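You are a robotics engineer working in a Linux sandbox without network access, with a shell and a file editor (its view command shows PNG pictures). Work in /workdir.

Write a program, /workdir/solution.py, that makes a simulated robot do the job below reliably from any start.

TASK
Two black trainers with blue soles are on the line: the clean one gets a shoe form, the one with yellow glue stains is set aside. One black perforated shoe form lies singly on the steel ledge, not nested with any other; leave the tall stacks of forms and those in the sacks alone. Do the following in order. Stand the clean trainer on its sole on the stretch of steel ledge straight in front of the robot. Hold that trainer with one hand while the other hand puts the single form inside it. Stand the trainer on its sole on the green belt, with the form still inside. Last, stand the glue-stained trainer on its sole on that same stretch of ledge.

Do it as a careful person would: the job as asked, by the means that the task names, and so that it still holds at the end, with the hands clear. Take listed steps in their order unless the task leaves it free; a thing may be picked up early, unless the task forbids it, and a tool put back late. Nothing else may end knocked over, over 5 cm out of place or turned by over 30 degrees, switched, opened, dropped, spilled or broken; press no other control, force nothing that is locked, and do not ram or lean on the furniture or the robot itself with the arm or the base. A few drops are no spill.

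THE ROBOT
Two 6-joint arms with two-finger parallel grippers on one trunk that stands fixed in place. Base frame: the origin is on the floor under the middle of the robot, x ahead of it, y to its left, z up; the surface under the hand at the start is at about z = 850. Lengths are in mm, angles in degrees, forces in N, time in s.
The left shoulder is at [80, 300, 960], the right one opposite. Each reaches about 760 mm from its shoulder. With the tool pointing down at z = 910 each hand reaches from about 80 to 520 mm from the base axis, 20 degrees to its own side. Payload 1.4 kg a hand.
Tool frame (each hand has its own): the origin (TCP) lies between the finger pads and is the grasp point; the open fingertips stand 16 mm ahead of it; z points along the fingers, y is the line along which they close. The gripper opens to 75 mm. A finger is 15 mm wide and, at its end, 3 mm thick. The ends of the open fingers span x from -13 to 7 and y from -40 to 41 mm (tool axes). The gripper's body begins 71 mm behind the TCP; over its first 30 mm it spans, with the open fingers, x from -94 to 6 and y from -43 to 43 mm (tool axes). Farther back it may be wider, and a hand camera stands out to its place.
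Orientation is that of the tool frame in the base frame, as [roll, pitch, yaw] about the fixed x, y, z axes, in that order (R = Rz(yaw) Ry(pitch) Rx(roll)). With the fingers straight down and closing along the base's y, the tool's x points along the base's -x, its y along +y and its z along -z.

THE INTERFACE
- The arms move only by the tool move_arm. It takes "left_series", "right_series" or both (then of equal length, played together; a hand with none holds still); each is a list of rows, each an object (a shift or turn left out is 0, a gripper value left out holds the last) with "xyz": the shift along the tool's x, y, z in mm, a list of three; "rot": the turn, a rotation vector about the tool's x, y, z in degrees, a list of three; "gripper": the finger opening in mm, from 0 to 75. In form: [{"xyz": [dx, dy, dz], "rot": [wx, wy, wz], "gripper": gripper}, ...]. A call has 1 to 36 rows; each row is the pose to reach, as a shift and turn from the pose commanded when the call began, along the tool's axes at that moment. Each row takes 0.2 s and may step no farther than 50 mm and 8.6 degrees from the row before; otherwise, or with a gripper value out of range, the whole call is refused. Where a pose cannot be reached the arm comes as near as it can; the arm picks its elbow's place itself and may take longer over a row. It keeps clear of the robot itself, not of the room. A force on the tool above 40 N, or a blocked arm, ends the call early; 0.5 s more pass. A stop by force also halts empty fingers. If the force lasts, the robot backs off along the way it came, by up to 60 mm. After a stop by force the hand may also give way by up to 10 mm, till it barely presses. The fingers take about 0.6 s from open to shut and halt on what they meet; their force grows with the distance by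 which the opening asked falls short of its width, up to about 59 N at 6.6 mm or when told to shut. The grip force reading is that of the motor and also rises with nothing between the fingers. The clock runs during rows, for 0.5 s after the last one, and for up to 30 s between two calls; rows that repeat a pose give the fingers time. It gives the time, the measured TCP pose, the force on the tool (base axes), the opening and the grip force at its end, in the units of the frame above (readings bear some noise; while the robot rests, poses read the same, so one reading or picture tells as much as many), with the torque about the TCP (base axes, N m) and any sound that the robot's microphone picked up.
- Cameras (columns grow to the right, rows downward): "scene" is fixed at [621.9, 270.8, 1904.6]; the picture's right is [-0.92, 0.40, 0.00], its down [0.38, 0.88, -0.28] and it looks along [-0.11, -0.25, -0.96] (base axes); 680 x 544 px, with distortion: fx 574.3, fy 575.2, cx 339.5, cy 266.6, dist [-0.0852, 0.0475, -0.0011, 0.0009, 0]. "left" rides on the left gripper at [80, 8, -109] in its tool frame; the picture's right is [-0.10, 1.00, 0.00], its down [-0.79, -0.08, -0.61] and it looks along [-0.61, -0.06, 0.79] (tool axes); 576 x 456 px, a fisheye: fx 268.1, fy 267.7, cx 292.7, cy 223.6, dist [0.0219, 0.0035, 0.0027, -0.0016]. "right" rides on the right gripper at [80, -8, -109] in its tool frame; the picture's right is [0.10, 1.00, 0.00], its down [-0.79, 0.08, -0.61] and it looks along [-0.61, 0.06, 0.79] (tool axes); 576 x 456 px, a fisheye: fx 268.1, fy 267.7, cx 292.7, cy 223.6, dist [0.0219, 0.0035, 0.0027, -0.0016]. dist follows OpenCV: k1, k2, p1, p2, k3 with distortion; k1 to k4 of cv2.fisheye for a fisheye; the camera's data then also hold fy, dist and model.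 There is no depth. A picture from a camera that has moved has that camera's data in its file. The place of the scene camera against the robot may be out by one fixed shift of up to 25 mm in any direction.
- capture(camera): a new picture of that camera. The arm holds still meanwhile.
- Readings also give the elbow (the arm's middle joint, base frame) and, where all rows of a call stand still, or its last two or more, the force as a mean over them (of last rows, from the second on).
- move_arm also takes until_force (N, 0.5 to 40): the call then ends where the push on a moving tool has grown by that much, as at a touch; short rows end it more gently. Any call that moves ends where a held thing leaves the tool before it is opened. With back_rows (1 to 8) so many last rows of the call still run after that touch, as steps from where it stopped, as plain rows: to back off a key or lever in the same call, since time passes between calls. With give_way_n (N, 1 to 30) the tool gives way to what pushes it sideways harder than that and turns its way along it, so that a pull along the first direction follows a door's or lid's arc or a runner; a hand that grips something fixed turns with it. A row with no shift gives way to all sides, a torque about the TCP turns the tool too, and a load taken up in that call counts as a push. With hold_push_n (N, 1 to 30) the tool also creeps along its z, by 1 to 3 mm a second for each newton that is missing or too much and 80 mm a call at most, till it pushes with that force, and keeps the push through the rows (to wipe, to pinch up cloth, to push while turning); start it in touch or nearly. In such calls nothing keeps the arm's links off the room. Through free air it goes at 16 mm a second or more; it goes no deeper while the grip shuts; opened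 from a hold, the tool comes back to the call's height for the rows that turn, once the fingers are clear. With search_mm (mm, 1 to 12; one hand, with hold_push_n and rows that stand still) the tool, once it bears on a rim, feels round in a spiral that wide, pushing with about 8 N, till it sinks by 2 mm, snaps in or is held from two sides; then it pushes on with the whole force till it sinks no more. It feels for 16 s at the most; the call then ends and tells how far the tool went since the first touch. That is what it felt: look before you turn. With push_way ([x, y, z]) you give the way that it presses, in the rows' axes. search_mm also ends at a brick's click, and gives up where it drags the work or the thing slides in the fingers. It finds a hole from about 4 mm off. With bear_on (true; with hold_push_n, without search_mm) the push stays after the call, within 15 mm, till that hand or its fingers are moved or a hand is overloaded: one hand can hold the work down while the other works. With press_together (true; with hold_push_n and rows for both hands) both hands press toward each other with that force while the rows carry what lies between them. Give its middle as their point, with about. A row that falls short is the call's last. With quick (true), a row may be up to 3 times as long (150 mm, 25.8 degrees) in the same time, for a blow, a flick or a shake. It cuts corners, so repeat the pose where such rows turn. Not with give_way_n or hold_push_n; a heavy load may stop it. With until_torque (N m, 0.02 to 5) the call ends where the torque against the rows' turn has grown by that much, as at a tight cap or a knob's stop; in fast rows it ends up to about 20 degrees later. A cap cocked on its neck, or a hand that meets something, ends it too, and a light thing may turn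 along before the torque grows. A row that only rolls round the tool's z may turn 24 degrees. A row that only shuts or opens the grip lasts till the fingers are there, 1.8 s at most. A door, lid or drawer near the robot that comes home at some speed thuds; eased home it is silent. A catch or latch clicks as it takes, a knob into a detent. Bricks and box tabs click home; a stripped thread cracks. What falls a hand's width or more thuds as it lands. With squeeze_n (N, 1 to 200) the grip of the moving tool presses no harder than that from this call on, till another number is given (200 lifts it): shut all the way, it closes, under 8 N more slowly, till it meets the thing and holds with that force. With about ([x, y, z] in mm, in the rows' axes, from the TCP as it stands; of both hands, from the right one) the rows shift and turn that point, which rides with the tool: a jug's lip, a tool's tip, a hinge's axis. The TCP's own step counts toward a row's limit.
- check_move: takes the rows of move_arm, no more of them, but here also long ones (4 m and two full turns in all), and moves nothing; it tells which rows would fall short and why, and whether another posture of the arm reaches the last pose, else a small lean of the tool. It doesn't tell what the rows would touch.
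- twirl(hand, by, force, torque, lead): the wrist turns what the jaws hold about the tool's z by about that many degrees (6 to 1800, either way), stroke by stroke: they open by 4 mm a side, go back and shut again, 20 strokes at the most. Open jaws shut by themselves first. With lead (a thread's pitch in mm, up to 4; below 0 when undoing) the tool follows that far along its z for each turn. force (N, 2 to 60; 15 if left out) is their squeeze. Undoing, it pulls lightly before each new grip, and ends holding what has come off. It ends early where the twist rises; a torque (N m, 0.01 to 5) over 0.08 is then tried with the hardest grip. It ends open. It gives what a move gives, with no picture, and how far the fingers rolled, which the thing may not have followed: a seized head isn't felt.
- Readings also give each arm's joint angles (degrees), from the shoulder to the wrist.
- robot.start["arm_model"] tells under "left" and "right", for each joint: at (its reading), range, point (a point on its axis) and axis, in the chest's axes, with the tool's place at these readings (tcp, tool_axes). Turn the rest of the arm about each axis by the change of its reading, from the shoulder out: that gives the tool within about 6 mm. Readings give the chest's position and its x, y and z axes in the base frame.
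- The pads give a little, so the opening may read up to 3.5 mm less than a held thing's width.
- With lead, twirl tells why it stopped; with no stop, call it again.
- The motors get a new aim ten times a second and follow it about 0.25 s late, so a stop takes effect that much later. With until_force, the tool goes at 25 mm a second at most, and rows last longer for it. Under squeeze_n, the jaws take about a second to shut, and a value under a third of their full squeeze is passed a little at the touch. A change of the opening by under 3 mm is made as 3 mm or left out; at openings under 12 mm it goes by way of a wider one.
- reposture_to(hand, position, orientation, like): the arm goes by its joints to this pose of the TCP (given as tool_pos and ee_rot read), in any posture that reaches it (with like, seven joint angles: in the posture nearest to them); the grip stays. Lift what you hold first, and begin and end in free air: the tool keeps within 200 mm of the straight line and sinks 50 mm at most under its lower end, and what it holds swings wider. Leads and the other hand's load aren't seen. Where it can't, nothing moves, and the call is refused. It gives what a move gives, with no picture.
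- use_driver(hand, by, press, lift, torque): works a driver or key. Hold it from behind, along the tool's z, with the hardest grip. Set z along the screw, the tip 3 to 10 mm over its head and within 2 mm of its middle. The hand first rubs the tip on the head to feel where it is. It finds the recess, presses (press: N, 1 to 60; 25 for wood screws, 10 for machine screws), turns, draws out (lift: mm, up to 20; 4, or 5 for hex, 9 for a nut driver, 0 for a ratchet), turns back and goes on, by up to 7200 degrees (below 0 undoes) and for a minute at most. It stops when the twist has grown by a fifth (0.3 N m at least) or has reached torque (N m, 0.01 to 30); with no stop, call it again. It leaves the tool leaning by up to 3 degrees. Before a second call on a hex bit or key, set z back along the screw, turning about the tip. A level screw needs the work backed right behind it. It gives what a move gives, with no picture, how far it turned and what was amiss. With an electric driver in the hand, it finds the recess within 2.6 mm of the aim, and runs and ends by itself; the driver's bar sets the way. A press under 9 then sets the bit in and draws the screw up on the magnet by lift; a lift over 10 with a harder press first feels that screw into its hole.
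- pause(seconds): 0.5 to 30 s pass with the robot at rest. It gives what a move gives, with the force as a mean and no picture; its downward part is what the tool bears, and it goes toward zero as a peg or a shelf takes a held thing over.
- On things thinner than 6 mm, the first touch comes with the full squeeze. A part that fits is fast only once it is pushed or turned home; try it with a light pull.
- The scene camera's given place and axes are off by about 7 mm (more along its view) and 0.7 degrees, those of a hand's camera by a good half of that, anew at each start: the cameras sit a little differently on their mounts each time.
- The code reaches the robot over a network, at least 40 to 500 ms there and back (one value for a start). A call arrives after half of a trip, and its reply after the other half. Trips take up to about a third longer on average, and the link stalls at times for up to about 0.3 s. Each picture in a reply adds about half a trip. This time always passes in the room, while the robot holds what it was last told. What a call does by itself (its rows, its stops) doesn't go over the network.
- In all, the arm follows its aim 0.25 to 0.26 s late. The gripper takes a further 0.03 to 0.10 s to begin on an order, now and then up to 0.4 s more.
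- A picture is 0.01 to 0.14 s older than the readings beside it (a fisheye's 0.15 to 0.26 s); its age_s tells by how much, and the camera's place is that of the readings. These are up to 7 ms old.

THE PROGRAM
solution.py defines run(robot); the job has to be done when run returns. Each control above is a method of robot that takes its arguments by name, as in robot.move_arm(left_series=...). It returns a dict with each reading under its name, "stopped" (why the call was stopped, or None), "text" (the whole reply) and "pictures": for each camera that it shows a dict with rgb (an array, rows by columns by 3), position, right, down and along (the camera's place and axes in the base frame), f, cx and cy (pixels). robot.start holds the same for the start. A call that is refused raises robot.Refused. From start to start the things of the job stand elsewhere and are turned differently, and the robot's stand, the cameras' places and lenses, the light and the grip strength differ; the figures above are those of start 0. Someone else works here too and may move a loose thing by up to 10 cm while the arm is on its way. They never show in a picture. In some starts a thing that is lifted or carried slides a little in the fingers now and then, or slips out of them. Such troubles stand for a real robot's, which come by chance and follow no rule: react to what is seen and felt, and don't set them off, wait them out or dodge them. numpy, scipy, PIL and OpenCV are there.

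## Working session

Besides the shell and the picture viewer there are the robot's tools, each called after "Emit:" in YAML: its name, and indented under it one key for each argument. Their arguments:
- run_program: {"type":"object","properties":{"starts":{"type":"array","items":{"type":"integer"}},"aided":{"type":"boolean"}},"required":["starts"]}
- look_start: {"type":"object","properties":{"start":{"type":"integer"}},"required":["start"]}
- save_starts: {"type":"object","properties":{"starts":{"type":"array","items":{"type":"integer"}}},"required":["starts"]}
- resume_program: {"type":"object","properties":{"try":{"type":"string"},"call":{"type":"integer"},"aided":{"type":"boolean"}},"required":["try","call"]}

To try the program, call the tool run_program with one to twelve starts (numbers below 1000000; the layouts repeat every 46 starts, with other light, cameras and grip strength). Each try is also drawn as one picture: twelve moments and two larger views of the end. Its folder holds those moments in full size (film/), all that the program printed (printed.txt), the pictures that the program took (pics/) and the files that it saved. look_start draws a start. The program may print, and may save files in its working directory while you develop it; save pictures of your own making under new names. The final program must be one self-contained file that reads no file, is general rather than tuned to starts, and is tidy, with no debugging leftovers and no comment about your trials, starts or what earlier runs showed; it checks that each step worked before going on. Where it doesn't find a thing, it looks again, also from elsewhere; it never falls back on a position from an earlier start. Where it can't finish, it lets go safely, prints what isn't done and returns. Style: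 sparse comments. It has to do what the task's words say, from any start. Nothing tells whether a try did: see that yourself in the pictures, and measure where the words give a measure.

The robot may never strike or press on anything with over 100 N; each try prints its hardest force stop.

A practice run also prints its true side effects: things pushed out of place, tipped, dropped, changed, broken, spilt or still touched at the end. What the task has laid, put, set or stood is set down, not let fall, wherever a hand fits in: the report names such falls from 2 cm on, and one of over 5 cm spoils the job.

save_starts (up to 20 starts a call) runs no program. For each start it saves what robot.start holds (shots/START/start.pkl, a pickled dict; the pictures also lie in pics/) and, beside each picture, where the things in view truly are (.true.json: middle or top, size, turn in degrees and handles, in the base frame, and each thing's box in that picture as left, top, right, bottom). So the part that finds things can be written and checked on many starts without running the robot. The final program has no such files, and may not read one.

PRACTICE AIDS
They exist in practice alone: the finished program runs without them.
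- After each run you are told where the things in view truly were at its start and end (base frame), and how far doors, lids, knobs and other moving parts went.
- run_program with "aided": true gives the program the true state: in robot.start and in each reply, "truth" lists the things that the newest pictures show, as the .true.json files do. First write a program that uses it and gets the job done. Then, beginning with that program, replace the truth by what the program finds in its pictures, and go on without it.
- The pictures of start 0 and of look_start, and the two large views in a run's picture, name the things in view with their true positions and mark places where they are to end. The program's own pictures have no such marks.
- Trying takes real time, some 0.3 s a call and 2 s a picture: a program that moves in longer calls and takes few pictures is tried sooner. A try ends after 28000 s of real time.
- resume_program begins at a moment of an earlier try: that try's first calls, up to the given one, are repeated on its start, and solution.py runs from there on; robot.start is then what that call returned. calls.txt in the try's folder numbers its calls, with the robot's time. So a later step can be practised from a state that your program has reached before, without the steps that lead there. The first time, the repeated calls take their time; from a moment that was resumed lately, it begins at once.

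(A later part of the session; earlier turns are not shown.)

Emit:
run_program:
  starts: [28,33,37,9,49,54,60,65,69,75,78,82]
  aided: true

```text
start 28: the program ran to its end; ended at 553 s after 418 calls; force stops 0; side effects: none; picture: runs/024_start28/film.png
truly, at the start (base frame, mm): trainer middle [782.0, 167.0, 903.0], turned -123.0 degrees; steel ledge top [480.0, 0.0, 850.0], turned -90.0 degrees; shoe form middle [532.0, 89.0, 869.0], turned -114.0 degrees; glue-stained trainer middle [807.0, -133.0, 903.0], turned -77.0 degrees; shoe form middle [486.0, 346.0, 884.0], turned -78.0 degrees; shoe form middle [486.0, 346.0, 892.0], turned -78.0 degrees; shoe form middle [486.0, 346.0, 877.0], turned -78.0 degrees; shoe form middle [486.0, 346.0, 899.0], turned -78.0 degrees; shoe form middle [486.0, 346.0, 869.0], turned -78.0 degrees; shoe form middle [486.0, 346.0, 906.0], turned -78.0 degrees; shoe form middle [486.0, 346.0, 914.0], turned -78.0 degrees; shoe form middle [486.0, 346.0, 921.0], turned -78.0 degrees; shoe form middle [486.0, 346.0, 929.0], turned -78.0 degrees; shoe form middle [486.0, 346.0, 936.0], turned -78.0 degrees; shoe form middle [486.0, 346.0, 944.0], turned -78.0 degrees; shoe form middle [486.0, 346.0, 951.0], turned -78.0 degrees
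truly, at the end (base frame, mm): trainer middle [775.0, 112.0, 903.0], turned -61.0 degrees; steel ledge top [480.0, 0.0, 850.0], turned -90.0 degrees; shoe form middle [749.0, 97.0, 889.0], turned -58.0 degrees; green belt top [890.0, 150.0, 848.0], turned -90.0 degrees; glue-stained trainer middle [507.0, -5.0, 905.0], turned -15.0 degrees; shoe form middle [485.0, 346.0, 1040.0], turned -77.0 degrees; shoe form middle [485.0, 346.0, 1033.0], turned -77.0 degrees; shoe form middle [485.0, 346.0, 1047.0], turned -77.0 degrees; shoe form middle [485.0, 346.0, 1025.0], turned -77.0 degrees; shoe form middle [485.0, 346.0, 1055.0], turned -77.0 degrees; shoe form middle [485.0, 346.0, 1018.0], turned -77.0 degrees; shoe form middle [485.0, 346.0, 1062.0], turned -77.0 degrees; shoe form middle [485.0, 346.0, 1010.0], turned -77.0 degrees; shoe form middle [485.0, 346.0, 1070.0], turned -77.0 degrees; shoe form middle [485.0, 346.0, 1003.0], turned -77.0 degrees; shoe form middle [485.0, 346.0, 1077.0], turned -77.0 degrees
truly, parts that move: shoe tongue turns from -62 (shut) to 60 (open) degrees: -19.7 at the start, -21.4 to 59.6 on the way, -19.4 at the end; lacing dial turns from 0 (shut) to 180 (open) degrees: 0 at the start, 0 to 0 on the way, 0 at the end; shoe tongue turns from -62 (shut) to 60 (open) degrees: -15 at the start, -15 to -15 on the way, -15 at the end; shoe tongue turns from -62 (shut) to 60 (open) degrees: -21.4 at the start, -21.4 to -21.4 on the way, -21.4 at the end; shoe tongue turns from -62 (shut) to 60 (open) degrees: -15.1 at the start, -15.1 to -15.1 on the way, -15.1 at the end; shoe tongue turns from -62 (shut) to 60 (open) degrees: -15.2 at the start, -15.2 to -15.2 on the way, -15.2 at the end; shoe tongue turns from -62 (shut) to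 60 (open) degrees: -15.3 at the start, -15.3 to -15.3 on the way, -15.3 at the end; shoe tongue turns from -62 (shut) to 60 (open) degrees: -15.3 at the start, -15.3 to -15.3 on the way, -15.3 at the end
Setback: the form is not where it was
real s 1042 calls 418 {'move_arm': 812, 'reposture_to': 3, 'pause': 96, 'capture': 71}

start 33: the program ran to its end; ended at 642 s after 453 calls; force stops 0; side effects: none; picture: runs/024_start33/film.png
truly, at the start (base frame, mm): trainer middle [760.0, 83.0, 903.0], turned -27.0 degrees; steel ledge top [480.0, 0.0, 850.0], turned -90.0 degrees; shoe form middle [508.0, 91.0, 869.0], turned 6.0 degrees; green belt top [890.0, 150.0, 848.0], turned -90.0 degrees; glue-stained trainer middle [740.0, -241.0, 903.0], turned 157.0 degrees; shoe form middle [486.0, 346.0, 884.0], turned -78.0 degrees; shoe form middle [486.0, 346.0, 892.0], turned -78.0 degrees; shoe form middle [486.0, 346.0, 877.0], turned -78.0 degrees; shoe form middle [486.0, 346.0, 899.0], turned -78.0 degrees; shoe form middle [486.0, 346.0, 869.0], turned -78.0 degrees; shoe form middle [486.0, 346.0, 906.0], turned -78.0 degrees; shoe form middle [486.0, 346.0, 914.0], turned -78.0 degrees; shoe form middle [486.0, 346.0, 921.0], turned -78.0 degrees; shoe form middle [486.0, 346.0, 929.0], turned -78.0 degrees; shoe form middle [486.0, 346.0, 936.0], turned -78.0 degrees; shoe form middle [486.0, 346.0, 944.0], turned -78.0 degrees
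truly, at the end (base frame, mm): trainer middle [775.0, 58.0, 903.0], turned -105.0 degrees; steel ledge top [480.0, 0.0, 850.0], turned -90.0 degrees; shoe form middle [747.0, 65.0, 889.0], turned -109.0 degrees; green belt top [890.0, 150.0, 848.0], turned -90.0 degrees; glue-stained trainer middle [475.0, 10.0, 905.0], turned 162.0 degrees; shoe form middle [485.0, 346.0, 1047.0], turned -77.0 degrees; shoe form middle [485.0, 346.0, 1040.0], turned -77.0 degrees; shoe form middle [485.0, 346.0, 1055.0], turned -77.0 degrees; shoe form middle [485.0, 346.0, 1033.0], turned -77.0 degrees; shoe form middle [485.0, 346.0, 1062.0], turned -77.0 degrees; shoe form middle [485.0, 346.0, 1025.0], turned -77.0 degrees; shoe form middle [485.0, 346.0, 1070.0], turned -77.0 degrees; shoe form middle [485.0, 346.0, 1018.0], turned -77.0 degrees; shoe form middle [485.0, 346.0, 1077.0], turned -77.0 degrees; shoe form middle [485.0, 346.0, 1010.0], turned -77.0 degrees; shoe form middle [485.0, 346.0, 1084.0], turned -77.0 degrees
truly, parts that move: shoe tongue turns from -62 (shut) to 60 (open) degrees: -19.7 at the start, -34 to 48.5 on the way, -15.9 at the end; lacing dial turns from 0 (shut) to 180 (open) degrees: 0 at the start, 0 to 19.6 on the way, 0.1 at the end; shoe tongue turns from -62 (shut) to 60 (open) degrees: -21.4 at the start, -21.4 to -21.4 on the way, -21.4 at the end; shoe tongue turns from -62 (shut) to 60 (open) degrees: -19.7 at the start, -19.7 to -19.6 on the way, -19.6 at the end; lacing dial turns from 0 (shut) to 180 (open) degrees: 0 at the start, 0 to 0 on the way, 0 at the end; lacing dial turns from 0 (shut) to 180 (open) degrees: 0 at the start, 0 to 0 on the way, 0 at the end; shoe tongue turns from -62 (shut) to 60 (open) degrees: -19.7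 at the start, -19.7 to -19.7 on the way, -19.7 at the end; shoe tongue turns from -62 (shut) to 60 (open) degrees: -19.5 at the start, -19.5 to -19.5 on the way, -19.5 at the end
Setback: the right hand has no hold on the clean
Setback: the right hand has no hold on the clean
real s 1155 calls 453 {'move_arm': 879, 'reposture_to': 4, 'pause': 120, 'capture': 86}

start 37: the program ran to its end; ended at 538 s after 349 calls; force stops 0; side effects: none; picture: runs/024_start37/film.png
truly, at the start (base frame, mm): trainer middle [799.0, 249.0, 903.0], turned 90.0 degrees; steel ledge top [430.0, 150.0, 850.0], turned -90.0 degrees; shoe form middle [377.0, 289.0, 869.0], turned -158.0 degrees; glue-stained trainer middle [791.0, -93.0, 903.0], turned -158.0 degrees; shoe form middle [427.0, -245.0, 884.0], turned -100.0 degrees; shoe form middle [427.0, -245.0, 892.0], turned -100.0 degrees; shoe form middle [427.0, -245.0, 877.0], turned -100.0 degrees; shoe form middle [427.0, -245.0, 869.0], turned -100.0 degrees; shoe form middle [427.0, -245.0, 899.0], turned -100.0 degrees; shoe form middle [427.0, -245.0, 906.0], turned -100.0 degrees; shoe form middle [427.0, -245.0, 914.0], turned -100.0 degrees; shoe form middle [487.0, -357.0, 884.0], turned -104.0 degrees; shoe form middle [487.0, -357.0, 877.0], turned -104.0 degrees; shoe form middle [487.0, -357.0, 892.0], turned -104.0 degrees; shoe form middle [427.0, -245.0, 921.0], turned -100.0 degrees; shoe form middle [487.0, -357.0, 869.0], turned -104.0 degrees
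truly, at the end (base frame, mm): trainer middle [780.0, 264.0, 903.0], turned -61.0 degrees; steel ledge top [430.0, 150.0, 850.0], turned -90.0 degrees; shoe form middle [749.0, 245.0, 889.0], turned -59.0 degrees; glue-stained trainer middle [457.0, 60.0, 905.0], turned -163.0 degrees; shoe form middle [427.0, -245.0, 1055.0], turned -100.0 degrees; shoe form middle [427.0, -245.0, 1048.0], turned -100.0 degrees; shoe form middle [427.0, -245.0, 1063.0], turned -100.0 degrees; shoe form middle [427.0, -245.0, 1040.0], turned -100.0 degrees; shoe form middle [427.0, -245.0, 1033.0], turned -100.0 degrees; shoe form middle [426.0, -245.0, 1025.0], turned -100.0 degrees; shoe form middle [426.0, -245.0, 1018.0], turned -100.0 degrees; shoe form middle [426.0, -245.0, 1010.0], turned -100.0 degrees; shoe form middle [427.0, -245.0, 1003.0], turned -100.0 degrees; shoe form middle [427.0, -245.0, 995.0], turned -100.0 degrees; shoe form middle [427.0, -245.0, 988.0], turned -100.0 degrees; shoe form middle [427.0, -245.0, 980.0], turned -100.0 degrees
truly, parts that move: lacing dial turns from 0 (shut) to 180 (open) degrees: 0 at the start, 0 to 4.8 on the way, 0 at the end; shoe tongue turns from -62 (shut) to 60 (open) degrees: -19.7 at the start, -21.4 to 59 on the way, -18.6 at the end
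real s 968 calls 349 {'move_arm': 729, 'reposture_to': 2, 'pause': 104, 'capture': 82}

start 9: the program ran to its end; ended at 459 s after 304 calls; force stops 0; side effects: none; picture: runs/024_start9/film.png
truly, at the start (base frame, mm): trainer middle [786.0, -41.0, 903.0], turned 70.0 degrees; steel ledge top [430.0, -50.0, 850.0], turned -90.0 degrees; shoe form middle [483.0, 83.0, 869.0], turned 10.0 degrees; green belt top [840.0, 100.0, 848.0], turned -90.0 degrees; glue-stained trainer middle [805.0, -302.0, 903.0], turned 69.0 degrees; shoe form middle [436.0, 296.0, 884.0], turned -78.0 degrees; shoe form middle [436.0, 296.0, 892.0], turned -78.0 degrees; shoe form middle [436.0, 296.0, 877.0], turned -78.0 degrees; shoe form middle [436.0, 296.0, 899.0], turned -78.0 degrees; shoe form middle [436.0, 296.0, 869.0], turned -78.0 degrees; shoe form middle [436.0, 296.0, 906.0], turned -78.0 degrees; shoe form middle [436.0, 296.0, 914.0], turned -78.0 degrees; shoe form middle [436.0, 296.0, 921.0], turned -78.0 degrees; shoe form middle [436.0, 296.0, 929.0], turned -78.0 degrees; shoe form middle [436.0, 296.0, 936.0], turned -78.0 degrees; shoe form middle [436.0, 296.0, 944.0], turned -78.0 degrees
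truly, at the end (base frame, mm): trainer middle [780.0, 7.0, 903.0], turned -92.0 degrees; shoe form middle [747.0, 7.0, 889.0], turned -92.0 degrees; green belt top [840.0, 100.0, 848.0], turned -90.0 degrees; glue-stained trainer middle [421.0, -20.0, 905.0], turned 166.0 degrees; shoe form middle [435.0, 296.0, 1033.0], turned -77.0 degrees; shoe form middle [435.0, 296.0, 1040.0], turned -77.0 degrees; shoe form middle [435.0, 296.0, 1025.0], turned -77.0 degrees; shoe form middle [435.0, 296.0, 1047.0], turned -77.0 degrees; shoe form middle [435.0, 296.0, 1018.0], turned -77.0 degrees; shoe form middle [435.0, 296.0, 1055.0], turned -77.0 degrees; shoe form middle [435.0, 296.0, 1010.0], turned -77.0 degrees; shoe form middle [435.0, 296.0, 1062.0], turned -77.0 degrees; shoe form middle [435.0, 296.0, 1003.0], turned -77.0 degrees; shoe form middle [435.0, 296.0, 1070.0], turned -77.0 degrees; shoe form middle [435.0, 296.0, 995.0], turned -77.0 degrees; shoe form middle [435.0, 296.0, 1077.0], turned -77.0 degrees
truly, parts that move: lacing dial turns from 0 (shut) to 180 (open) degrees: 0 at the start, 0 to 27.5 on the way, 0 at the end; shoe tongue turns from -62 (shut) to 60 (open) degrees: -19.7 at the start, -21.4 to 52.3 on the way, -19.2 at the end; lacing dial turns from 0 (shut) to 180 (open) degrees: 26.3 at the start, 26.3 to 26.3 on the way, 26.3 at the end; lacing dial turns from 0 (shut) to 180 (open) degrees: 0 at the start, 0 to 0 on the way, 0 at the end
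real s 876 calls 304 {'move_arm': 663, 'reposture_to': 2, 'pause': 96, 'capture': 68}

start 49: the program ran to its end; ended at 718 s after 398 calls; force stops 0; side effects: none; picture: runs/024_start49/film.png
truly, at the start (base frame, mm): trainer middle [758.0, 25.0, 903.0], turned 36.0 degrees; steel ledge top [430.0, -50.0, 850.0], turned -90.0 degrees; shoe form middle [445.0, -25.0, 869.0], turned -19.0 degrees; green belt top [840.0, 100.0, 848.0], turned -90.0 degrees; glue-stained trainer middle [786.0, -258.0, 903.0], turned 57.0 degrees; shoe form middle [436.0, 296.0, 884.0], turned -78.0 degrees; shoe form middle [436.0, 296.0, 892.0], turned -78.0 degrees; shoe form middle [436.0, 296.0, 877.0], turned -78.0 degrees; shoe form middle [436.0, 296.0, 899.0], turned -78.0 degrees; shoe form middle [436.0, 296.0, 869.0], turned -78.0 degrees; shoe form middle [436.0, 296.0, 906.0], turned -78.0 degrees; shoe form middle [436.0, 296.0, 914.0], turned -78.0 degrees; shoe form middle [436.0, 296.0, 921.0], turned -78.0 degrees; shoe form middle [436.0, 296.0, 929.0], turned -78.0 degrees; shoe form middle [436.0, 296.0, 936.0], turned -78.0 degrees; shoe form middle [436.0, 296.0, 944.0], turned -78.0 degrees
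truly, at the end (base frame, mm): trainer middle [769.0, 80.0, 903.0], turned -75.0 degrees; steel ledge top [430.0, -50.0, 850.0], turned -90.0 degrees; shoe form middle [744.0, 73.0, 889.0], turned -70.0 degrees; glue-stained trainer middle [410.0, -16.0, 905.0], turned 165.0 degrees; shoe form middle [435.0, 296.0, 1033.0], turned -77.0 degrees; shoe form middle [435.0, 296.0, 1040.0], turned -77.0 degrees; shoe form middle [435.0, 296.0, 1025.0], turned -77.0 degrees; shoe form middle [435.0, 296.0, 1047.0], turned -77.0 degrees; shoe form middle [435.0, 296.0, 1018.0], turned -77.0 degrees; shoe form middle [435.0, 296.0, 1055.0], turned -77.0 degrees; shoe form middle [435.0, 296.0, 1010.0], turned -77.0 degrees; shoe form middle [435.0, 296.0, 1062.0], turned -77.0 degrees; shoe form middle [435.0, 296.0, 1003.0], turned -77.0 degrees; shoe form middle [435.0, 296.0, 1070.0], turned -77.0 degrees; shoe form middle [435.0, 296.0, 995.0], turned -77.0 degrees; shoe form middle [435.0, 296.0, 1077.0], turned -77.0 degrees
truly, parts that move: lacing dial turns from 0 (shut) to 180 (open) degrees: 0 at the start, 0 to 22.6 on the way, 4.6 at the end; shoe tongue turns from -62 (shut) to 60 (open) degrees: -19.7 at the start, -21.4 to 47.5 on the way, -19.4 at the end
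Setback: the clean is not where it was
Setback: the clean is not where it was
Setback: the clean is not where it was
Setback: the form is not where it was
real s 1435 calls 398 {'move_arm': 1105, 'reposture_to': 3, 'pause': 127, 'capture': 115}

start 54: the program ran to its end; ended at 480 s after 309 calls; force stops 0; side effects: none; picture: runs/024_start54/film.png
truly, at the start (base frame, mm): trainer middle [728.0, 108.0, 903.0], turned -63.0 degrees; steel ledge top [430.0, -50.0, 850.0], turned -90.0 degrees; shoe form middle [398.0, 7.0, 869.0], turned 35.0 degrees; green belt top [840.0, 100.0, 848.0], turned -90.0 degrees; glue-stained trainer middle [710.0, -228.0, 903.0], turned 4.0 degrees; shoe form middle [436.0, 296.0, 884.0], turned -78.0 degrees; shoe form middle [436.0, 296.0, 892.0], turned -78.0 degrees; shoe form middle [436.0, 296.0, 877.0], turned -78.0 degrees; shoe form middle [436.0, 296.0, 899.0], turned -78.0 degrees; shoe form middle [436.0, 296.0, 869.0], turned -78.0 degrees; shoe form middle [436.0, 296.0, 906.0], turned -78.0 degrees; shoe form middle [436.0, 296.0, 914.0], turned -78.0 degrees; shoe form middle [436.0, 296.0, 921.0], turned -78.0 degrees; shoe form middle [436.0, 296.0, 929.0], turned -78.0 degrees; shoe form middle [436.0, 296.0, 936.0], turned -78.0 degrees; shoe form middle [436.0, 296.0, 944.0], turned -78.0 degrees
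truly, at the end (base frame, mm): trainer middle [784.0, 103.0, 903.0], turned -74.0 degrees; steel ledge top [430.0, -50.0, 850.0], turned -90.0 degrees; shoe form middle [746.0, 92.0, 889.0], turned -75.0 degrees; glue-stained trainer middle [424.0, -25.0, 905.0], turned 167.0 degrees; shoe form middle [435.0, 296.0, 1033.0], turned -77.0 degrees; shoe form middle [435.0, 296.0, 1040.0], turned -77.0 degrees; shoe form middle [435.0, 296.0, 1025.0], turned -77.0 degrees; shoe form middle [435.0, 296.0, 1047.0], turned -77.0 degrees; shoe form middle [435.0, 296.0, 1018.0], turned -77.0 degrees; shoe form middle [435.0, 296.0, 1055.0], turned -77.0 degrees; shoe form middle [435.0, 296.0, 1010.0], turned -77.0 degrees; shoe form middle [435.0, 296.0, 1062.0], turned -77.0 degrees; shoe form middle [435.0, 296.0, 1003.0], turned -77.0 degrees; shoe form middle [435.0, 296.0, 1070.0], turned -77.0 degrees; shoe form middle [435.0, 296.0, 995.0], turned -77.0 degrees; shoe form middle [435.0, 296.0, 1077.0], turned -77.0 degrees
truly, parts that move: shoe tongue turns from -62 (shut) to 60 (open) degrees: -19.7 at the start, -33.2 to 52 on the way, -16.3 at the end; lacing dial turns from 0 (shut) to 180 (open) degrees: 0 at the start, 0 to 17.6 on the way, 14.5 at the end
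real s 900 calls 309 {'move_arm': 680, 'reposture_to': 2, 'pause': 90, 'capture': 75}

start 60: the program ran to its end; ended at 552 s after 413 calls; force stops 0; side effects: none; picture: runs/024_start60/film.png
truly, at the start (base frame, mm): trainer middle [831.0, 294.0, 903.0], turned 136.0 degrees; steel ledge top [430.0, 250.0, 850.0], turned -90.0 degrees; shoe form middle [484.0, 163.0, 869.0], turned 140.0 degrees; green belt top [840.0, 400.0, 848.0], turned -90.0 degrees; glue-stained trainer middle [737.0, -47.0, 903.0], turned -31.0 degrees; shoe form middle [487.0, -257.0, 884.0], turned -104.0 degrees; shoe form middle [487.0, -257.0, 892.0], turned -104.0 degrees; shoe form middle [487.0, -257.0, 877.0], turned -104.0 degrees; shoe form middle [487.0, -257.0, 899.0], turned -104.0 degrees; shoe form middle [487.0, -257.0, 869.0], turned -104.0 degrees; shoe form middle [487.0, -257.0, 906.0], turned -104.0 degrees; shoe form middle [487.0, -257.0, 914.0], turned -104.0 degrees; shoe form middle [487.0, -257.0, 921.0], turned -104.0 degrees; shoe form middle [487.0, -257.0, 929.0], turned -104.0 degrees; shoe form middle [487.0, -257.0, 936.0], turned -104.0 degrees; shoe form middle [487.0, -257.0, 944.0], turned -104.0 degrees
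truly, at the end (base frame, mm): trainer middle [679.0, 310.0, 903.0], turned -8.0 degrees; shoe form middle [676.0, 283.0, 889.0], turned -4.0 degrees; green belt top [840.0, 400.0, 848.0], turned -90.0 degrees; glue-stained trainer middle [429.0, 157.0, 905.0], turned -163.0 degrees; shoe form middle [427.0, -145.0, 1033.0], turned -100.0 degrees; shoe form middle [427.0, -145.0, 1040.0], turned -100.0 degrees; shoe form middle [426.0, -145.0, 1025.0], turned -100.0 degrees; shoe form middle [427.0, -145.0, 1048.0], turned -100.0 degrees; shoe form middle [426.0, -145.0, 1018.0], turned -100.0 degrees; shoe form middle [427.0, -145.0, 1055.0], turned -100.0 degrees; shoe form middle [426.0, -145.0, 1010.0], turned -100.0 degrees; shoe form middle [427.0, -145.0, 1063.0], turned -100.0 degrees; shoe form middle [427.0, -145.0, 1003.0], turned -100.0 degrees; shoe form middle [427.0, -145.0, 995.0], turned -100.0 degrees; shoe form middle [427.0, -145.0, 988.0], turned -100.0 degrees; shoe form middle [427.0, -145.0, 980.0], turned -100.0 degrees
truly, parts that move: lacing dial turns from 0 (shut) to 180 (open) degrees: 0 at the start, 0 to 3.8 on the way, 0 at the end; shoe tongue turns from -62 (shut) to 60 (open) degrees: -19.7 at the start, -21.9 to 59.6 on the way, -18.7 at the end; shoe tongue turns from -62 (shut) to 60 (open) degrees: -19.4 at the start, -19.4 to -19.4 on the way, -19.4 at the end; shoe tongue turns from -62 (shut) to 60 (open) degrees: -21.9 at the start, -21.9 to -21.9 on the way, -21.9 at the end; shoe tongue turns from -62 (shut) to 60 (open) degrees: -19.4 at the start, -19.4 to -19.4 on the way, -19.4 at the end; shoe tongue turns from -62 (shut) to 60 (open) degrees: -18.8 at the start, -18.8 to -18.8 on the way, -18.8 at the end
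Setback: the left hand has no hold on the form
Setback: the form is not where it was
Setback: the left hand has no hold on the form
real s 1059 calls 413 {'move_arm': 804, 'reposture_to': 4, 'pause': 103, 'capture': 78}

start 65: the program ran to its end; ended at 648 s after 441 calls; force stops 0; side effects: none; picture: runs/024_start65/film.png
truly, at the start (base frame, mm): trainer middle [694.0, 129.0, 903.0], turned 154.0 degrees; steel ledge top [430.0, 0.0, 850.0], turned -90.0 degrees; shoe form middle [472.0, 100.0, 869.0], turned -116.0 degrees; green belt top [840.0, 150.0, 848.0], turned -90.0 degrees; glue-stained trainer middle [704.0, -124.0, 903.0], turned -84.0 degrees; shoe form middle [427.0, -395.0, 869.0], turned -100.0 degrees; shoe form middle [427.0, -395.0, 877.0], turned -100.0 degrees; shoe form middle [427.0, -395.0, 884.0], turned -100.0 degrees; shoe form middle [427.0, -395.0, 892.0], turned -100.0 degrees; shoe form middle [427.0, -395.0, 899.0], turned -100.0 degrees; shoe form middle [427.0, -395.0, 906.0], turned -100.0 degrees; shoe form middle [427.0, -395.0, 914.0], turned -100.0 degrees; shoe form middle [427.0, -395.0, 921.0], turned -100.0 degrees; shoe form middle [436.0, 346.0, 884.0], turned -78.0 degrees; shoe form middle [436.0, 346.0, 892.0], turned -78.0 degrees; shoe form middle [436.0, 346.0, 877.0], turned -78.0 degrees
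truly, at the end (base frame, mm): trainer middle [772.0, 145.0, 903.0], turned -76.0 degrees; steel ledge top [430.0, 0.0, 850.0], turned -90.0 degrees; shoe form middle [738.0, 137.0, 889.0], turned -79.0 degrees; glue-stained trainer middle [436.0, 3.0, 905.0], turned -15.0 degrees; shoe form middle [435.0, 348.0, 1032.0], turned -76.0 degrees; shoe form middle [435.0, 348.0, 1040.0], turned -76.0 degrees; shoe form middle [435.0, 348.0, 1025.0], turned -76.0 degrees; shoe form middle [435.0, 348.0, 1047.0], turned -76.0 degrees; shoe form middle [435.0, 348.0, 1017.0], turned -76.0 degrees; shoe form middle [435.0, 348.0, 1055.0], turned -76.0 degrees; shoe form middle [435.0, 348.0, 1010.0], turned -76.0 degrees; shoe form middle [435.0, 348.0, 1062.0], turned -76.0 degrees; shoe form middle [435.0, 348.0, 1003.0], turned -76.0 degrees; shoe form middle [435.0, 348.0, 1069.0], turned -76.0 degrees; shoe form middle [435.0, 348.0, 995.0], turned -77.0 degrees; shoe form middle [435.0, 348.0, 1077.0], turned -76.0 degrees
truly, parts that move: lacing dial turns from 0 (shut) to 180 (open) degrees: 0 at the start, 0 to 1.4 on the way, 0 at the end; lacing dial's pull-up release slides from 0 (shut) to 3 (open) mm: -0 at the start, -0 to -0 on the way, 0 at the end; shoe tongue turns from -62 (shut) to 60 (open) degrees: -19.7 at the start, -21.4 to 60 on the way, -20.2 at the end
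Setback: the form is not where it was
real s 1636 calls 441 {'move_arm': 1214, 'reposture_to': 3, 'pause': 253, 'capture': 95}

start 69: the program ran to its end; ended at 416 s after 291 calls; force stops 0; side effects: none; picture: runs/024_start69/film.png
truly, at the start (base frame, mm): trainer middle [663.0, 142.0, 904.0], turned -74.0 degrees; steel ledge top [430.0, 0.0, 850.0], turned -90.0 degrees; shoe form middle [472.0, -63.0, 869.0], turned 26.0 degrees; green belt top [840.0, 150.0, 848.0], turned -90.0 degrees; glue-stained trainer middle [649.0, -132.0, 903.0], turned 150.0 degrees; shoe form middle [427.0, -395.0, 877.0], turned -100.0 degrees; shoe form middle [427.0, -395.0, 884.0], turned -100.0 degrees; shoe form middle [427.0, -395.0, 869.0], turned -100.0 degrees; shoe form middle [427.0, -395.0, 892.0], turned -100.0 degrees; shoe form middle [427.0, -395.0, 899.0], turned -100.0 degrees; shoe form middle [427.0, -395.0, 906.0], turned -100.0 degrees; shoe form middle [427.0, -395.0, 914.0], turned -100.0 degrees; shoe form middle [427.0, -395.0, 921.0], turned -100.0 degrees; shoe form middle [427.0, -395.0, 929.0], turned -100.0 degrees; shoe form middle [436.0, 346.0, 884.0], turned -78.0 degrees; shoe form middle [436.0, 346.0, 892.0], turned -78.0 degrees
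truly, at the end (base frame, mm): trainer middle [777.0, 177.0, 903.0], turned -76.0 degrees; steel ledge top [430.0, 0.0, 850.0], turned -90.0 degrees; shoe form middle [750.0, 170.0, 889.0], turned -77.0 degrees; green belt top [840.0, 150.0, 848.0], turned -90.0 degrees; glue-stained trainer middle [469.0, -3.0, 905.0], turned 161.0 degrees; shoe form middle [435.0, 346.0, 1047.0], turned -77.0 degrees; shoe form middle [435.0, 346.0, 1040.0], turned -77.0 degrees; shoe form middle [435.0, 346.0, 1055.0], turned -77.0 degrees; shoe form middle [435.0, 346.0, 1033.0], turned -77.0 degrees; shoe form middle [435.0, 346.0, 1062.0], turned -77.0 degrees; shoe form middle [435.0, 346.0, 1025.0], turned -77.0 degrees; shoe form middle [435.0, 346.0, 1070.0], turned -77.0 degrees; shoe form middle [435.0, 346.0, 1018.0], turned -77.0 degrees; shoe form middle [435.0, 346.0, 1077.0], turned -77.0 degrees; shoe form middle [435.0, 346.0, 1010.0], turned -77.0 degrees; shoe form middle [435.0, 346.0, 1084.0], turned -77.0 degrees
truly, parts that move: lacing dial turns from 0 (shut) to 180 (open) degrees: 0 at the start, 0 to 7.8 on the way, 7.1 at the end; shoe tongue turns from -62 (shut) to 60 (open) degrees: -21.4 at the start, -32.3 to -13.2 on the way, -20.1 at the end; shoe tongue turns from -62 (shut) to 60 (open) degrees: -18.7 at the start, -18.7 to -18.6 on the way, -18.6 at the end; lacing dial turns from 0 (shut) to 180 (open) degrees: 0 at the start, 0 to 0 on the way, 0 at the end; lacing dial turns from 0 (shut) to 180 (open) degrees: 0 at the start, 0 to 0 on the way, 0 at the end; shoe tongue turns from -62 (shut) to 60 (open) degrees: -21.4 at the start, -21.4 to -21.4 on the way, -21.4 at the end; shoe tongue turns from -62 (shut) to 60 (open) degrees: -18.8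 at the start, -18.8 to 50.8 on the way, -13 at the end; lacing dial turns from 0 (shut) to 180 (open) degrees: 0 at the start, 0 to 0 on the way, 0 at the end
Setback: the form is not where it was
real s 811 calls 291 {'move_arm': 605, 'reposture_to': 2, 'pause': 88, 'capture': 67}

start 75: the program ran to its end; ended at 460 s after 316 calls; force stops 0; side effects: none; picture: runs/024_start75/film.png
truly, at the start (base frame, mm): trainer middle [780.0, 201.0, 903.0], turned 24.0 degrees; steel ledge top [430.0, 50.0, 850.0], turned -90.0 degrees; shoe form middle [438.0, 144.0, 869.0], turned -55.0 degrees; glue-stained trainer middle [742.0, -145.0, 903.0], turned 161.0 degrees; shoe form middle [436.0, 396.0, 884.0], turned -78.0 degrees; shoe form middle [436.0, 396.0, 892.0], turned -78.0 degrees; shoe form middle [436.0, 396.0, 877.0], turned -78.0 degrees; shoe form middle [436.0, 396.0, 899.0], turned -78.0 degrees; shoe form middle [436.0, 396.0, 869.0], turned -78.0 degrees; shoe form middle [436.0, 396.0, 906.0], turned -78.0 degrees; shoe form middle [436.0, 396.0, 914.0], turned -78.0 degrees; shoe form middle [436.0, 396.0, 921.0], turned -78.0 degrees; shoe form middle [436.0, 396.0, 929.0], turned -78.0 degrees; shoe form middle [436.0, 396.0, 936.0], turned -78.0 degrees; shoe form middle [436.0, 396.0, 944.0], turned -78.0 degrees; shoe form middle [427.0, -345.0, 884.0], turned -100.0 degrees
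truly, at the end (base frame, mm): trainer middle [781.0, 175.0, 903.0], turned -76.0 degrees; steel ledge top [430.0, 50.0, 850.0], turned -90.0 degrees; shoe form middle [749.0, 166.0, 889.0], turned -80.0 degrees; glue-stained trainer middle [462.0, 4.0, 905.0], turned 178.0 degrees; shoe form middle [427.0, -345.0, 1040.0], turned -100.0 degrees; shoe form middle [427.0, -345.0, 1033.0], turned -100.0 degrees; shoe form middle [427.0, -345.0, 1048.0], turned -100.0 degrees; shoe form middle [426.0, -345.0, 1025.0], turned -100.0 degrees; shoe form middle [427.0, -345.0, 1055.0], turned -100.0 degrees; shoe form middle [426.0, -345.0, 1018.0], turned -100.0 degrees; shoe form middle [427.0, -345.0, 1063.0], turned -100.0 degrees; shoe form middle [426.0, -345.0, 1010.0], turned -100.0 degrees; shoe form middle [427.0, -345.0, 1003.0], turned -100.0 degrees; shoe form middle [427.0, -345.0, 995.0], turned -100.0 degrees; shoe form middle [427.0, -345.0, 988.0], turned -100.0 degrees; shoe form middle [427.0, -345.0, 980.0], turned -100.0 degrees
truly, parts that move: lacing dial turns from 0 (shut) to 180 (open) degrees: 0 at the start, 0 to 18.2 on the way, 0 at the end; shoe tongue turns from -62 (shut) to 60 (open) degrees: -19.7 at the start, -21.9 to 54.9 on the way, -21.9 at the end
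real s 870 calls 316 {'move_arm': 661, 'reposture_to': 2, 'pause': 89, 'capture': 62}

start 78: the program ran to its end; ended at 636 s after 404 calls; force stops 0; side effects: none; picture: runs/024_start78/film.png
truly, at the start (base frame, mm): trainer middle [819.0, 185.0, 903.0], turned -79.0 degrees; steel ledge top [430.0, 150.0, 850.0], turned -90.0 degrees; shoe form middle [504.0, 339.0, 869.0], turned 92.0 degrees; green belt top [840.0, 300.0, 848.0], turned -90.0 degrees; glue-stained trainer middle [791.0, -95.0, 903.0], turned 61.0 degrees; shoe form middle [427.0, -245.0, 884.0], turned -100.0 degrees; shoe form middle [427.0, -245.0, 892.0], turned -100.0 degrees; shoe form middle [427.0, -245.0, 877.0], turned -100.0 degrees; shoe form middle [427.0, -245.0, 899.0], turned -100.0 degrees; shoe form middle [427.0, -245.0, 869.0], turned -100.0 degrees; shoe form middle [427.0, -245.0, 906.0], turned -100.0 degrees; shoe form middle [427.0, -245.0, 914.0], turned -100.0 degrees; shoe form middle [427.0, -245.0, 921.0], turned -100.0 degrees; shoe form middle [427.0, -245.0, 929.0], turned -100.0 degrees; shoe form middle [427.0, -245.0, 936.0], turned -100.0 degrees; shoe form middle [487.0, -357.0, 884.0], turned -104.0 degrees
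truly, at the end (base frame, mm): trainer middle [777.0, 222.0, 903.0], turned -61.0 degrees; shoe form middle [757.0, 210.0, 889.0], turned -60.0 degrees; green belt top [840.0, 300.0, 848.0], turned -90.0 degrees; glue-stained trainer middle [423.0, 81.0, 905.0], turned 14.0 degrees; shoe form middle [426.0, -245.0, 1025.0], turned -100.0 degrees; shoe form middle [426.0, -245.0, 1018.0], turned -100.0 degrees; shoe form middle [427.0, -245.0, 1033.0], turned -100.0 degrees; shoe form middle [426.0, -245.0, 1010.0], turned -100.0 degrees; shoe form middle [427.0, -245.0, 1040.0], turned -100.0 degrees; shoe form middle [427.0, -245.0, 1003.0], turned -100.0 degrees; shoe form middle [427.0, -245.0, 1048.0], turned -100.0 degrees; shoe form middle [427.0, -245.0, 995.0], turned -100.0 degrees; shoe form middle [427.0, -245.0, 1055.0], turned -100.0 degrees; shoe form middle [427.0, -245.0, 988.0], turned -100.0 degrees; shoe form middle [427.0, -245.0, 1063.0], turned -100.0 degrees; shoe form middle [427.0, -245.0, 980.0], turned -100.0 degrees
truly, parts that move: shoe tongue turns from -62 (shut) to 60 (open) degrees: -19.7 at the start, -21.4 to 60 on the way, -19.2 at the end; lacing dial turns from 0 (shut) to 180 (open) degrees: 0 at the start, 0 to 16.4 on the way, 14.6 at the end; lacing dial turns from 0 (shut) to 180 (open) degrees: 0 at the start, 0 to 0 on the way, 0 at the end; lacing dial turns from 0 (shut) to 180 (open) degrees: 0 at the start, 0 to 0 on the way, 0 at the end; lacing dial turns from 0 (shut) to 180 (open) degrees: 0 at the start, 0 to 0 on the way, 0 at the end; lacing dial turns from 0 (shut) to 180 (open) degrees: 0 at the start, 0 to 0 on the way, 0 at the end; lacing dial turns from 0 (shut) to 180 (open) degrees: 0 at the start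, 0 to 0 on the way, 0 at the end
Setback: the right arm stopped: stopped in row 9 (right hand): the held thing left the tool; the commanded pose is now the measured one
Setback: the left arm stopped: stopped in row 1 (left hand): the held thing left the tool; the commanded pose is now the measured one
Setback: the form is not where it was
real s 1320 calls 404 {'move_arm': 1020, 'reposture_to': 6, 'pause': 133, 'capture': 89}

start 82: the program ran to its end; ended at 557 s after 339 calls; force stops 0; side effects: none; picture: runs/024_start82/film.png
truly, at the start (base frame, mm): trainer middle [720.0, 129.0, 903.0], turned 61.0 degrees; steel ledge top [430.0, 0.0, 850.0], turned -90.0 degrees; shoe form middle [458.0, 57.0, 869.0], turned 172.0 degrees; green belt top [840.0, 150.0, 848.0], turned -90.0 degrees; glue-stained trainer middle [694.0, -162.0, 903.0], turned 117.0 degrees; shoe form middle [427.0, -395.0, 877.0], turned -100.0 degrees; shoe form middle [427.0, -395.0, 869.0], turned -100.0 degrees; shoe form middle [427.0, -395.0, 884.0], turned -100.0 degrees; shoe form middle [427.0, -395.0, 892.0], turned -100.0 degrees; shoe form middle [427.0, -395.0, 899.0], turned -100.0 degrees; shoe form middle [427.0, -395.0, 906.0], turned -100.0 degrees; shoe form middle [427.0, -395.0, 914.0], turned -100.0 degrees; shoe form middle [427.0, -395.0, 921.0], turned -100.0 degrees; shoe form middle [436.0, 346.0, 884.0], turned -78.0 degrees; shoe form middle [436.0, 346.0, 892.0], turned -78.0 degrees; shoe form middle [436.0, 346.0, 877.0], turned -78.0 degrees
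truly, at the end (base frame, mm): trainer middle [722.0, 122.0, 903.0], turned -75.0 degrees; steel ledge top [430.0, 0.0, 850.0], turned -90.0 degrees; shoe form middle [696.0, 114.0, 889.0], turned -80.0 degrees; green belt top [840.0, 150.0, 848.0], turned -90.0 degrees; glue-stained trainer middle [441.0, -1.0, 905.0], turned 165.0 degrees; shoe form middle [435.0, 347.0, 1040.0], turned -78.0 degrees; shoe form middle [435.0, 347.0, 1047.0], turned -78.0 degrees; shoe form middle [435.0, 347.0, 1033.0], turned -78.0 degrees; shoe form middle [435.0, 347.0, 1055.0], turned -78.0 degrees; shoe form middle [435.0, 347.0, 1025.0], turned -78.0 degrees; shoe form middle [435.0, 347.0, 1062.0], turned -78.0 degrees; shoe form middle [435.0, 347.0, 1018.0], turned -78.0 degrees; shoe form middle [435.0, 347.0, 1070.0], turned -78.0 degrees; shoe form middle [435.0, 347.0, 1010.0], turned -78.0 degrees; shoe form middle [435.0, 347.0, 1077.0], turned -78.0 degrees; shoe form middle [436.0, 347.0, 1003.0], turned -78.0 degrees
truly, parts that move: lacing dial turns from 0 (shut) to 180 (open) degrees: 0 at the start, 0 to 0.2 on the way, 0.2 at the end; shoe tongue turns from -62 (shut) to 60 (open) degrees: -19.7 at the start, -21.4 to 59.1 on the way, -20.1 at the end; lacing dial turns from 0 (shut) to 180 (open) degrees: -0 at the start, -0 to -0 on the way, -0 at the end; shoe tongue turns from -62 (shut) to 60 (open) degrees: -19.1 at the start, -19.1 to -19.1 on the way, -19.1 at the end; shoe tongue turns from -62 (shut) to 60 (open) degrees: -21.4 at the start, -21.4 to -21.4 on the way, -21.4 at the end; lacing dial turns from 0 (shut) to 180 (open) degrees: 0 at the start, 0 to 0 on the way, 0 at the end; lacing dial turns from 0 (shut) to 180 (open) degrees: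 0 at the start, 0 to 0 on the way, 0 at the end; shoe tongue turns from -62 (shut) to 60 (open) degrees: -18.7 at the start, -18.7 to -18.7 on the way, -18.7 at the end
Setback: the left arm stopped: stopped in row 8 (left hand): the held thing left the tool; the commanded pose is now the measured one
Setback: the left arm stopped: stopped in row 4 (left hand): the held thing left the tool; the commanded pose is now the measured one
real s 1252 calls 339 {'move_arm': 933, 'reposture_to': 5, 'pause': 165, 'capture': 102}
```

```bash
cd /workdir; cp -r src dev/old/src_024; for r in 49 33 60 78 82; do echo "== $r"; dev/lg 024_start$r | grep -E "MOVE|FILL|SETBACK|look#|taken|STOPPED" | grep -B3 -A1 SETBACK | grep -vE "^--|SETBACK the .* arm stopped" | cut -c1-125 | head -16; done
```

```text
== 49
 111 64 look#11 clean 0.59 [4.3 0.2 -0.2 -3.5 1.5 -0.7 -0.1] tcp [51.9 4.2 87.5] lead [-1 1 -15]
 115 66 taken l lead [-2 1 -15] F [-2 1 2] gap 23.8
 142 82 MOVE clean right wall180/53 355,-135,-90 1.3
 156 86 SETBACK the clean is not where it was
 156 86 look#14 clean 0.33 [2.1 0.7 2.2 3.1 0 -12.1 -1.8] tcp [-25 26.3 127.1] lead [1 2 -5]
 184 99 look#18 clean 0.70 [3 1 -0.5 -2.5 0 0.3 0 ] tcp [-46.3 -34.8 61.7] lead [-0 2 -5]
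 187 101 taken l lead [-0 -1 -4] F [-1 -0 3] gap 4.8
 208 114 MOVE clean right wall180/53 355,-135,-90 1.2
 221 118 SETBACK the clean is not where it was
 221 118 look#21 clean 0.31 [2.7 1 2.1 3.6 1.2 -10.5 -1.7] tcp [-23.6 28.3 124.1] lead [2 3 -1]
 251 132 look#25 clean 0.75 [3.2 1.1 -0.4 -2.6 -1.1 -1 -0.1] tcp [-46.9 -36.6 61.7] lead [1 -2 -1]
 254 134 taken l lead [2 -3 -1] F [-3 3 -1] gap 4.8
 275 148 MOVE clean right wall180/53 355,-135,-90 1.2
 287 152 SETBACK the clean is not where it was
 287 152 look#28 clean 0.37 [4.8 -3 -0.9 0.2 2.3 0.7 0.7] tcp [-18.3 40.7 120.5] lead [3 4 -1]
 356 186 look#36 clean 0.63 [-1.3 -1.5 0 -7.2 -1.7 -1.1 0.1] tcp [-154.7 1.2 108.6] lead [2 -2 -1]
== 33
 129 86 look#15 clean 0.71 [4.7 -4.5 1.1 7.8 0.5 -2 0.2] tcp [-159.5 11.8 107.2] lead [-0 -2 12]
 135 91 look#16 clean 0.72 [4.7 -4.6 0.7 8.8 0.7 3.3 0.1] tcp [-150.6 16.7 105 ] lead [-0 3 -6]
 141 96 look#17 clean 0.76 [4.7 -4.3 1.1 8.2 4.3 -0.2 0.2] tcp [-149.6 27.1 94.7] lead [1 1 10]
 143 98 SETBACK the right hand has no hold on the clean
 143 98 taken r lead [1 1 9] F [-2 -0 -1] gap 0.0
 222 148 look#27 clean 0.68 [2.9 -3.3 1.1 9.3 1.2 -0.3 -0 ] tcp [-155.4 15.9 103 ] lead [-1 2 14]
 228 153 look#28 clean 0.65 [2.2 -3.3 -0.3 11.8 3.5 1.3 1.3] tcp [-141.4 21.9 113.1] lead [-4 9 -19]
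 233 158 look#29 clean 0.70 [2.1 -3.4 -0.8 11.4 2.7 1.9 0.6] tcp [-142.6 24 111.1] lead [-11 12 -23]
 235 160 SETBACK the right hand has no hold on the clean
 235 160 taken r lead [-12 13 -22] F [3 -1 3] gap 0.0
== 60
 80 59 look#10 form 0.91 [-0.7 1.3 0.5 -2.2 0.5 0.7 0.1] tcp [-1.9 -0.5 34.1] lead [2 1 4]
 82 62 look#11 form 0.88 [-0.9 1.6 0.4 -1.6 -0 0.9 0 ] tcp [-3.4 3.9 42.3] lead [-0 1 2]
 85 65 look#12 form 0.85 [0.7 3.9 0.3 -4.7 -1.3 0.3 0.1] tcp [-3.4 4.3 22.1] lead [-1 2 -8]
 88 67 SETBACK the left hand has no hold on the form
 88 67 taken l lead [-1 1 -9] F [-1 0 3] gap 56.3
 98 74 MOVE form left form180/58 487,275,-120 2.1
 108 78 SETBACK the form is not where it was
 108 78 look#14 form 0.05 [0.1 -1.3 1.4 1.9 -1.1 -2.9 -0.9] tcp [-5.1 -1.3 76.7] lead [2 -1 -3]
 164 117 look#22 form 0.84 [-0.8 1.4 0.7 -1.9 0.1 -0.3 -0 ] tcp [-2.5 -0.2 36.1] lead [2 1 -0]
 167 121 look#23 form 0.74 [0.6 4 0.5 -4.4 -1.1 1.6 0.2] tcp [-4.2 5.6 22.7] lead [-4 1 -7]
 170 125 look#24 form 0.79 [2.6 5.9 0.5 -5.3 -0.9 1.9 0 ] tcp [-3.7 5.3 24.2] lead [-10 2 -8]
 173 127 SETBACK the left hand has no hold on the form
 173 127 taken l lead [-6 -1 -8] F [3 -1 3] gap 56.1
== 78
 137 90 look#16 clean 0.76 [-2.3 2.4 0.5 -15.5 -0.1 -0.3 0 ] tcp [-51.5 -36.8 60.3] lead [-1 1 -3]
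 140 92 taken r lead [-1 2 -3] F [-1 -1 1] gap 5.2
 145 95 STOPPED stopped in row 9 (right hand): the held thing left the tool; the comma [[0.7, -44.6, 0.0, 124.7, 59.4, 91.0, 
 158 103 MOVE clean right wall0/45 367,195,90 1.1
 252 163 look#30 form 1.00 [-2.7 -1.6 0.3 4.7 1.3 3.8 0.1] tcp [-15.4 -2.3 26.9] lead [-8 -4 -6]
 254 165 taken l lead [-5 -4 -5] F [1 0 0] gap 62.1
 259 169 STOPPED stopped in row 1 (left hand): the held thing left the tool; the comman [[-4.6, 39.9, 0.0, 67.8, 72.8, 91.0, 
 280 180 FILL left form-0/82 tab0/24
 298 187 look#34 clean 0.63 [-0.1 3.7 -0.6 -13.8 -3.2 1.1 0.1] tcp [-156.4 -4 106.6] lead [2 4 -4]
 301 190 look#35 clean 0.56 [-0.5 3.8 -0.5 -14.1 -0.3 1.3 -0.1] tcp [-134.2 -0.1 100.9] lead [2 3 -4]
 303 192 taken r lead [1 3 -4] F [-1 -1 0] gap 13.8
 310 196 SETBACK the form is not where it was
 310 196 look#36 form 1.00 [0.4 -2.5 1.4 6.1 5.2 -52.5 -1.1] tcp [-69.9 -12.2 81.5] lead [1 1 -2]
== 82
 214 129 look#22 clean 0.64 [-1.5 -0.6 0.9 2.6 -0.1 0.4 0.2] tcp [-46.2 -37.5 59.6] lead [3 -0 10]
 217 131 taken l lead [2 -1 9] F [-1 0 -0] gap 4.8
 224 134 STOPPED stopped in row 8 (left hand): the held thing left the tool; the comman [[36.6, 29.7, 0.0, 77.1, 48.1, 64.2, 
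 235 141 MOVE clean left wall180/53 369,25,90 1.1
 486 298 look#56 clean 0.81 [-2.3 -4.6 -0.1 -1.5 -1 -0.5 -0 ] tcp [-128.6 -1.5 106.6] lead [1 1 -6]
 489 300 taken l lead [1 1 -5] F [-4 1 1] gap 13.6
 496 303 STOPPED stopped in row 4 (left hand): the held thing left the tool; the comman [[27.2, 45.1, 0.0, 64.3, 13.5, 129.4,
 507 310 MOVE stained right dial170/25 429,-5,-105 2.8
```

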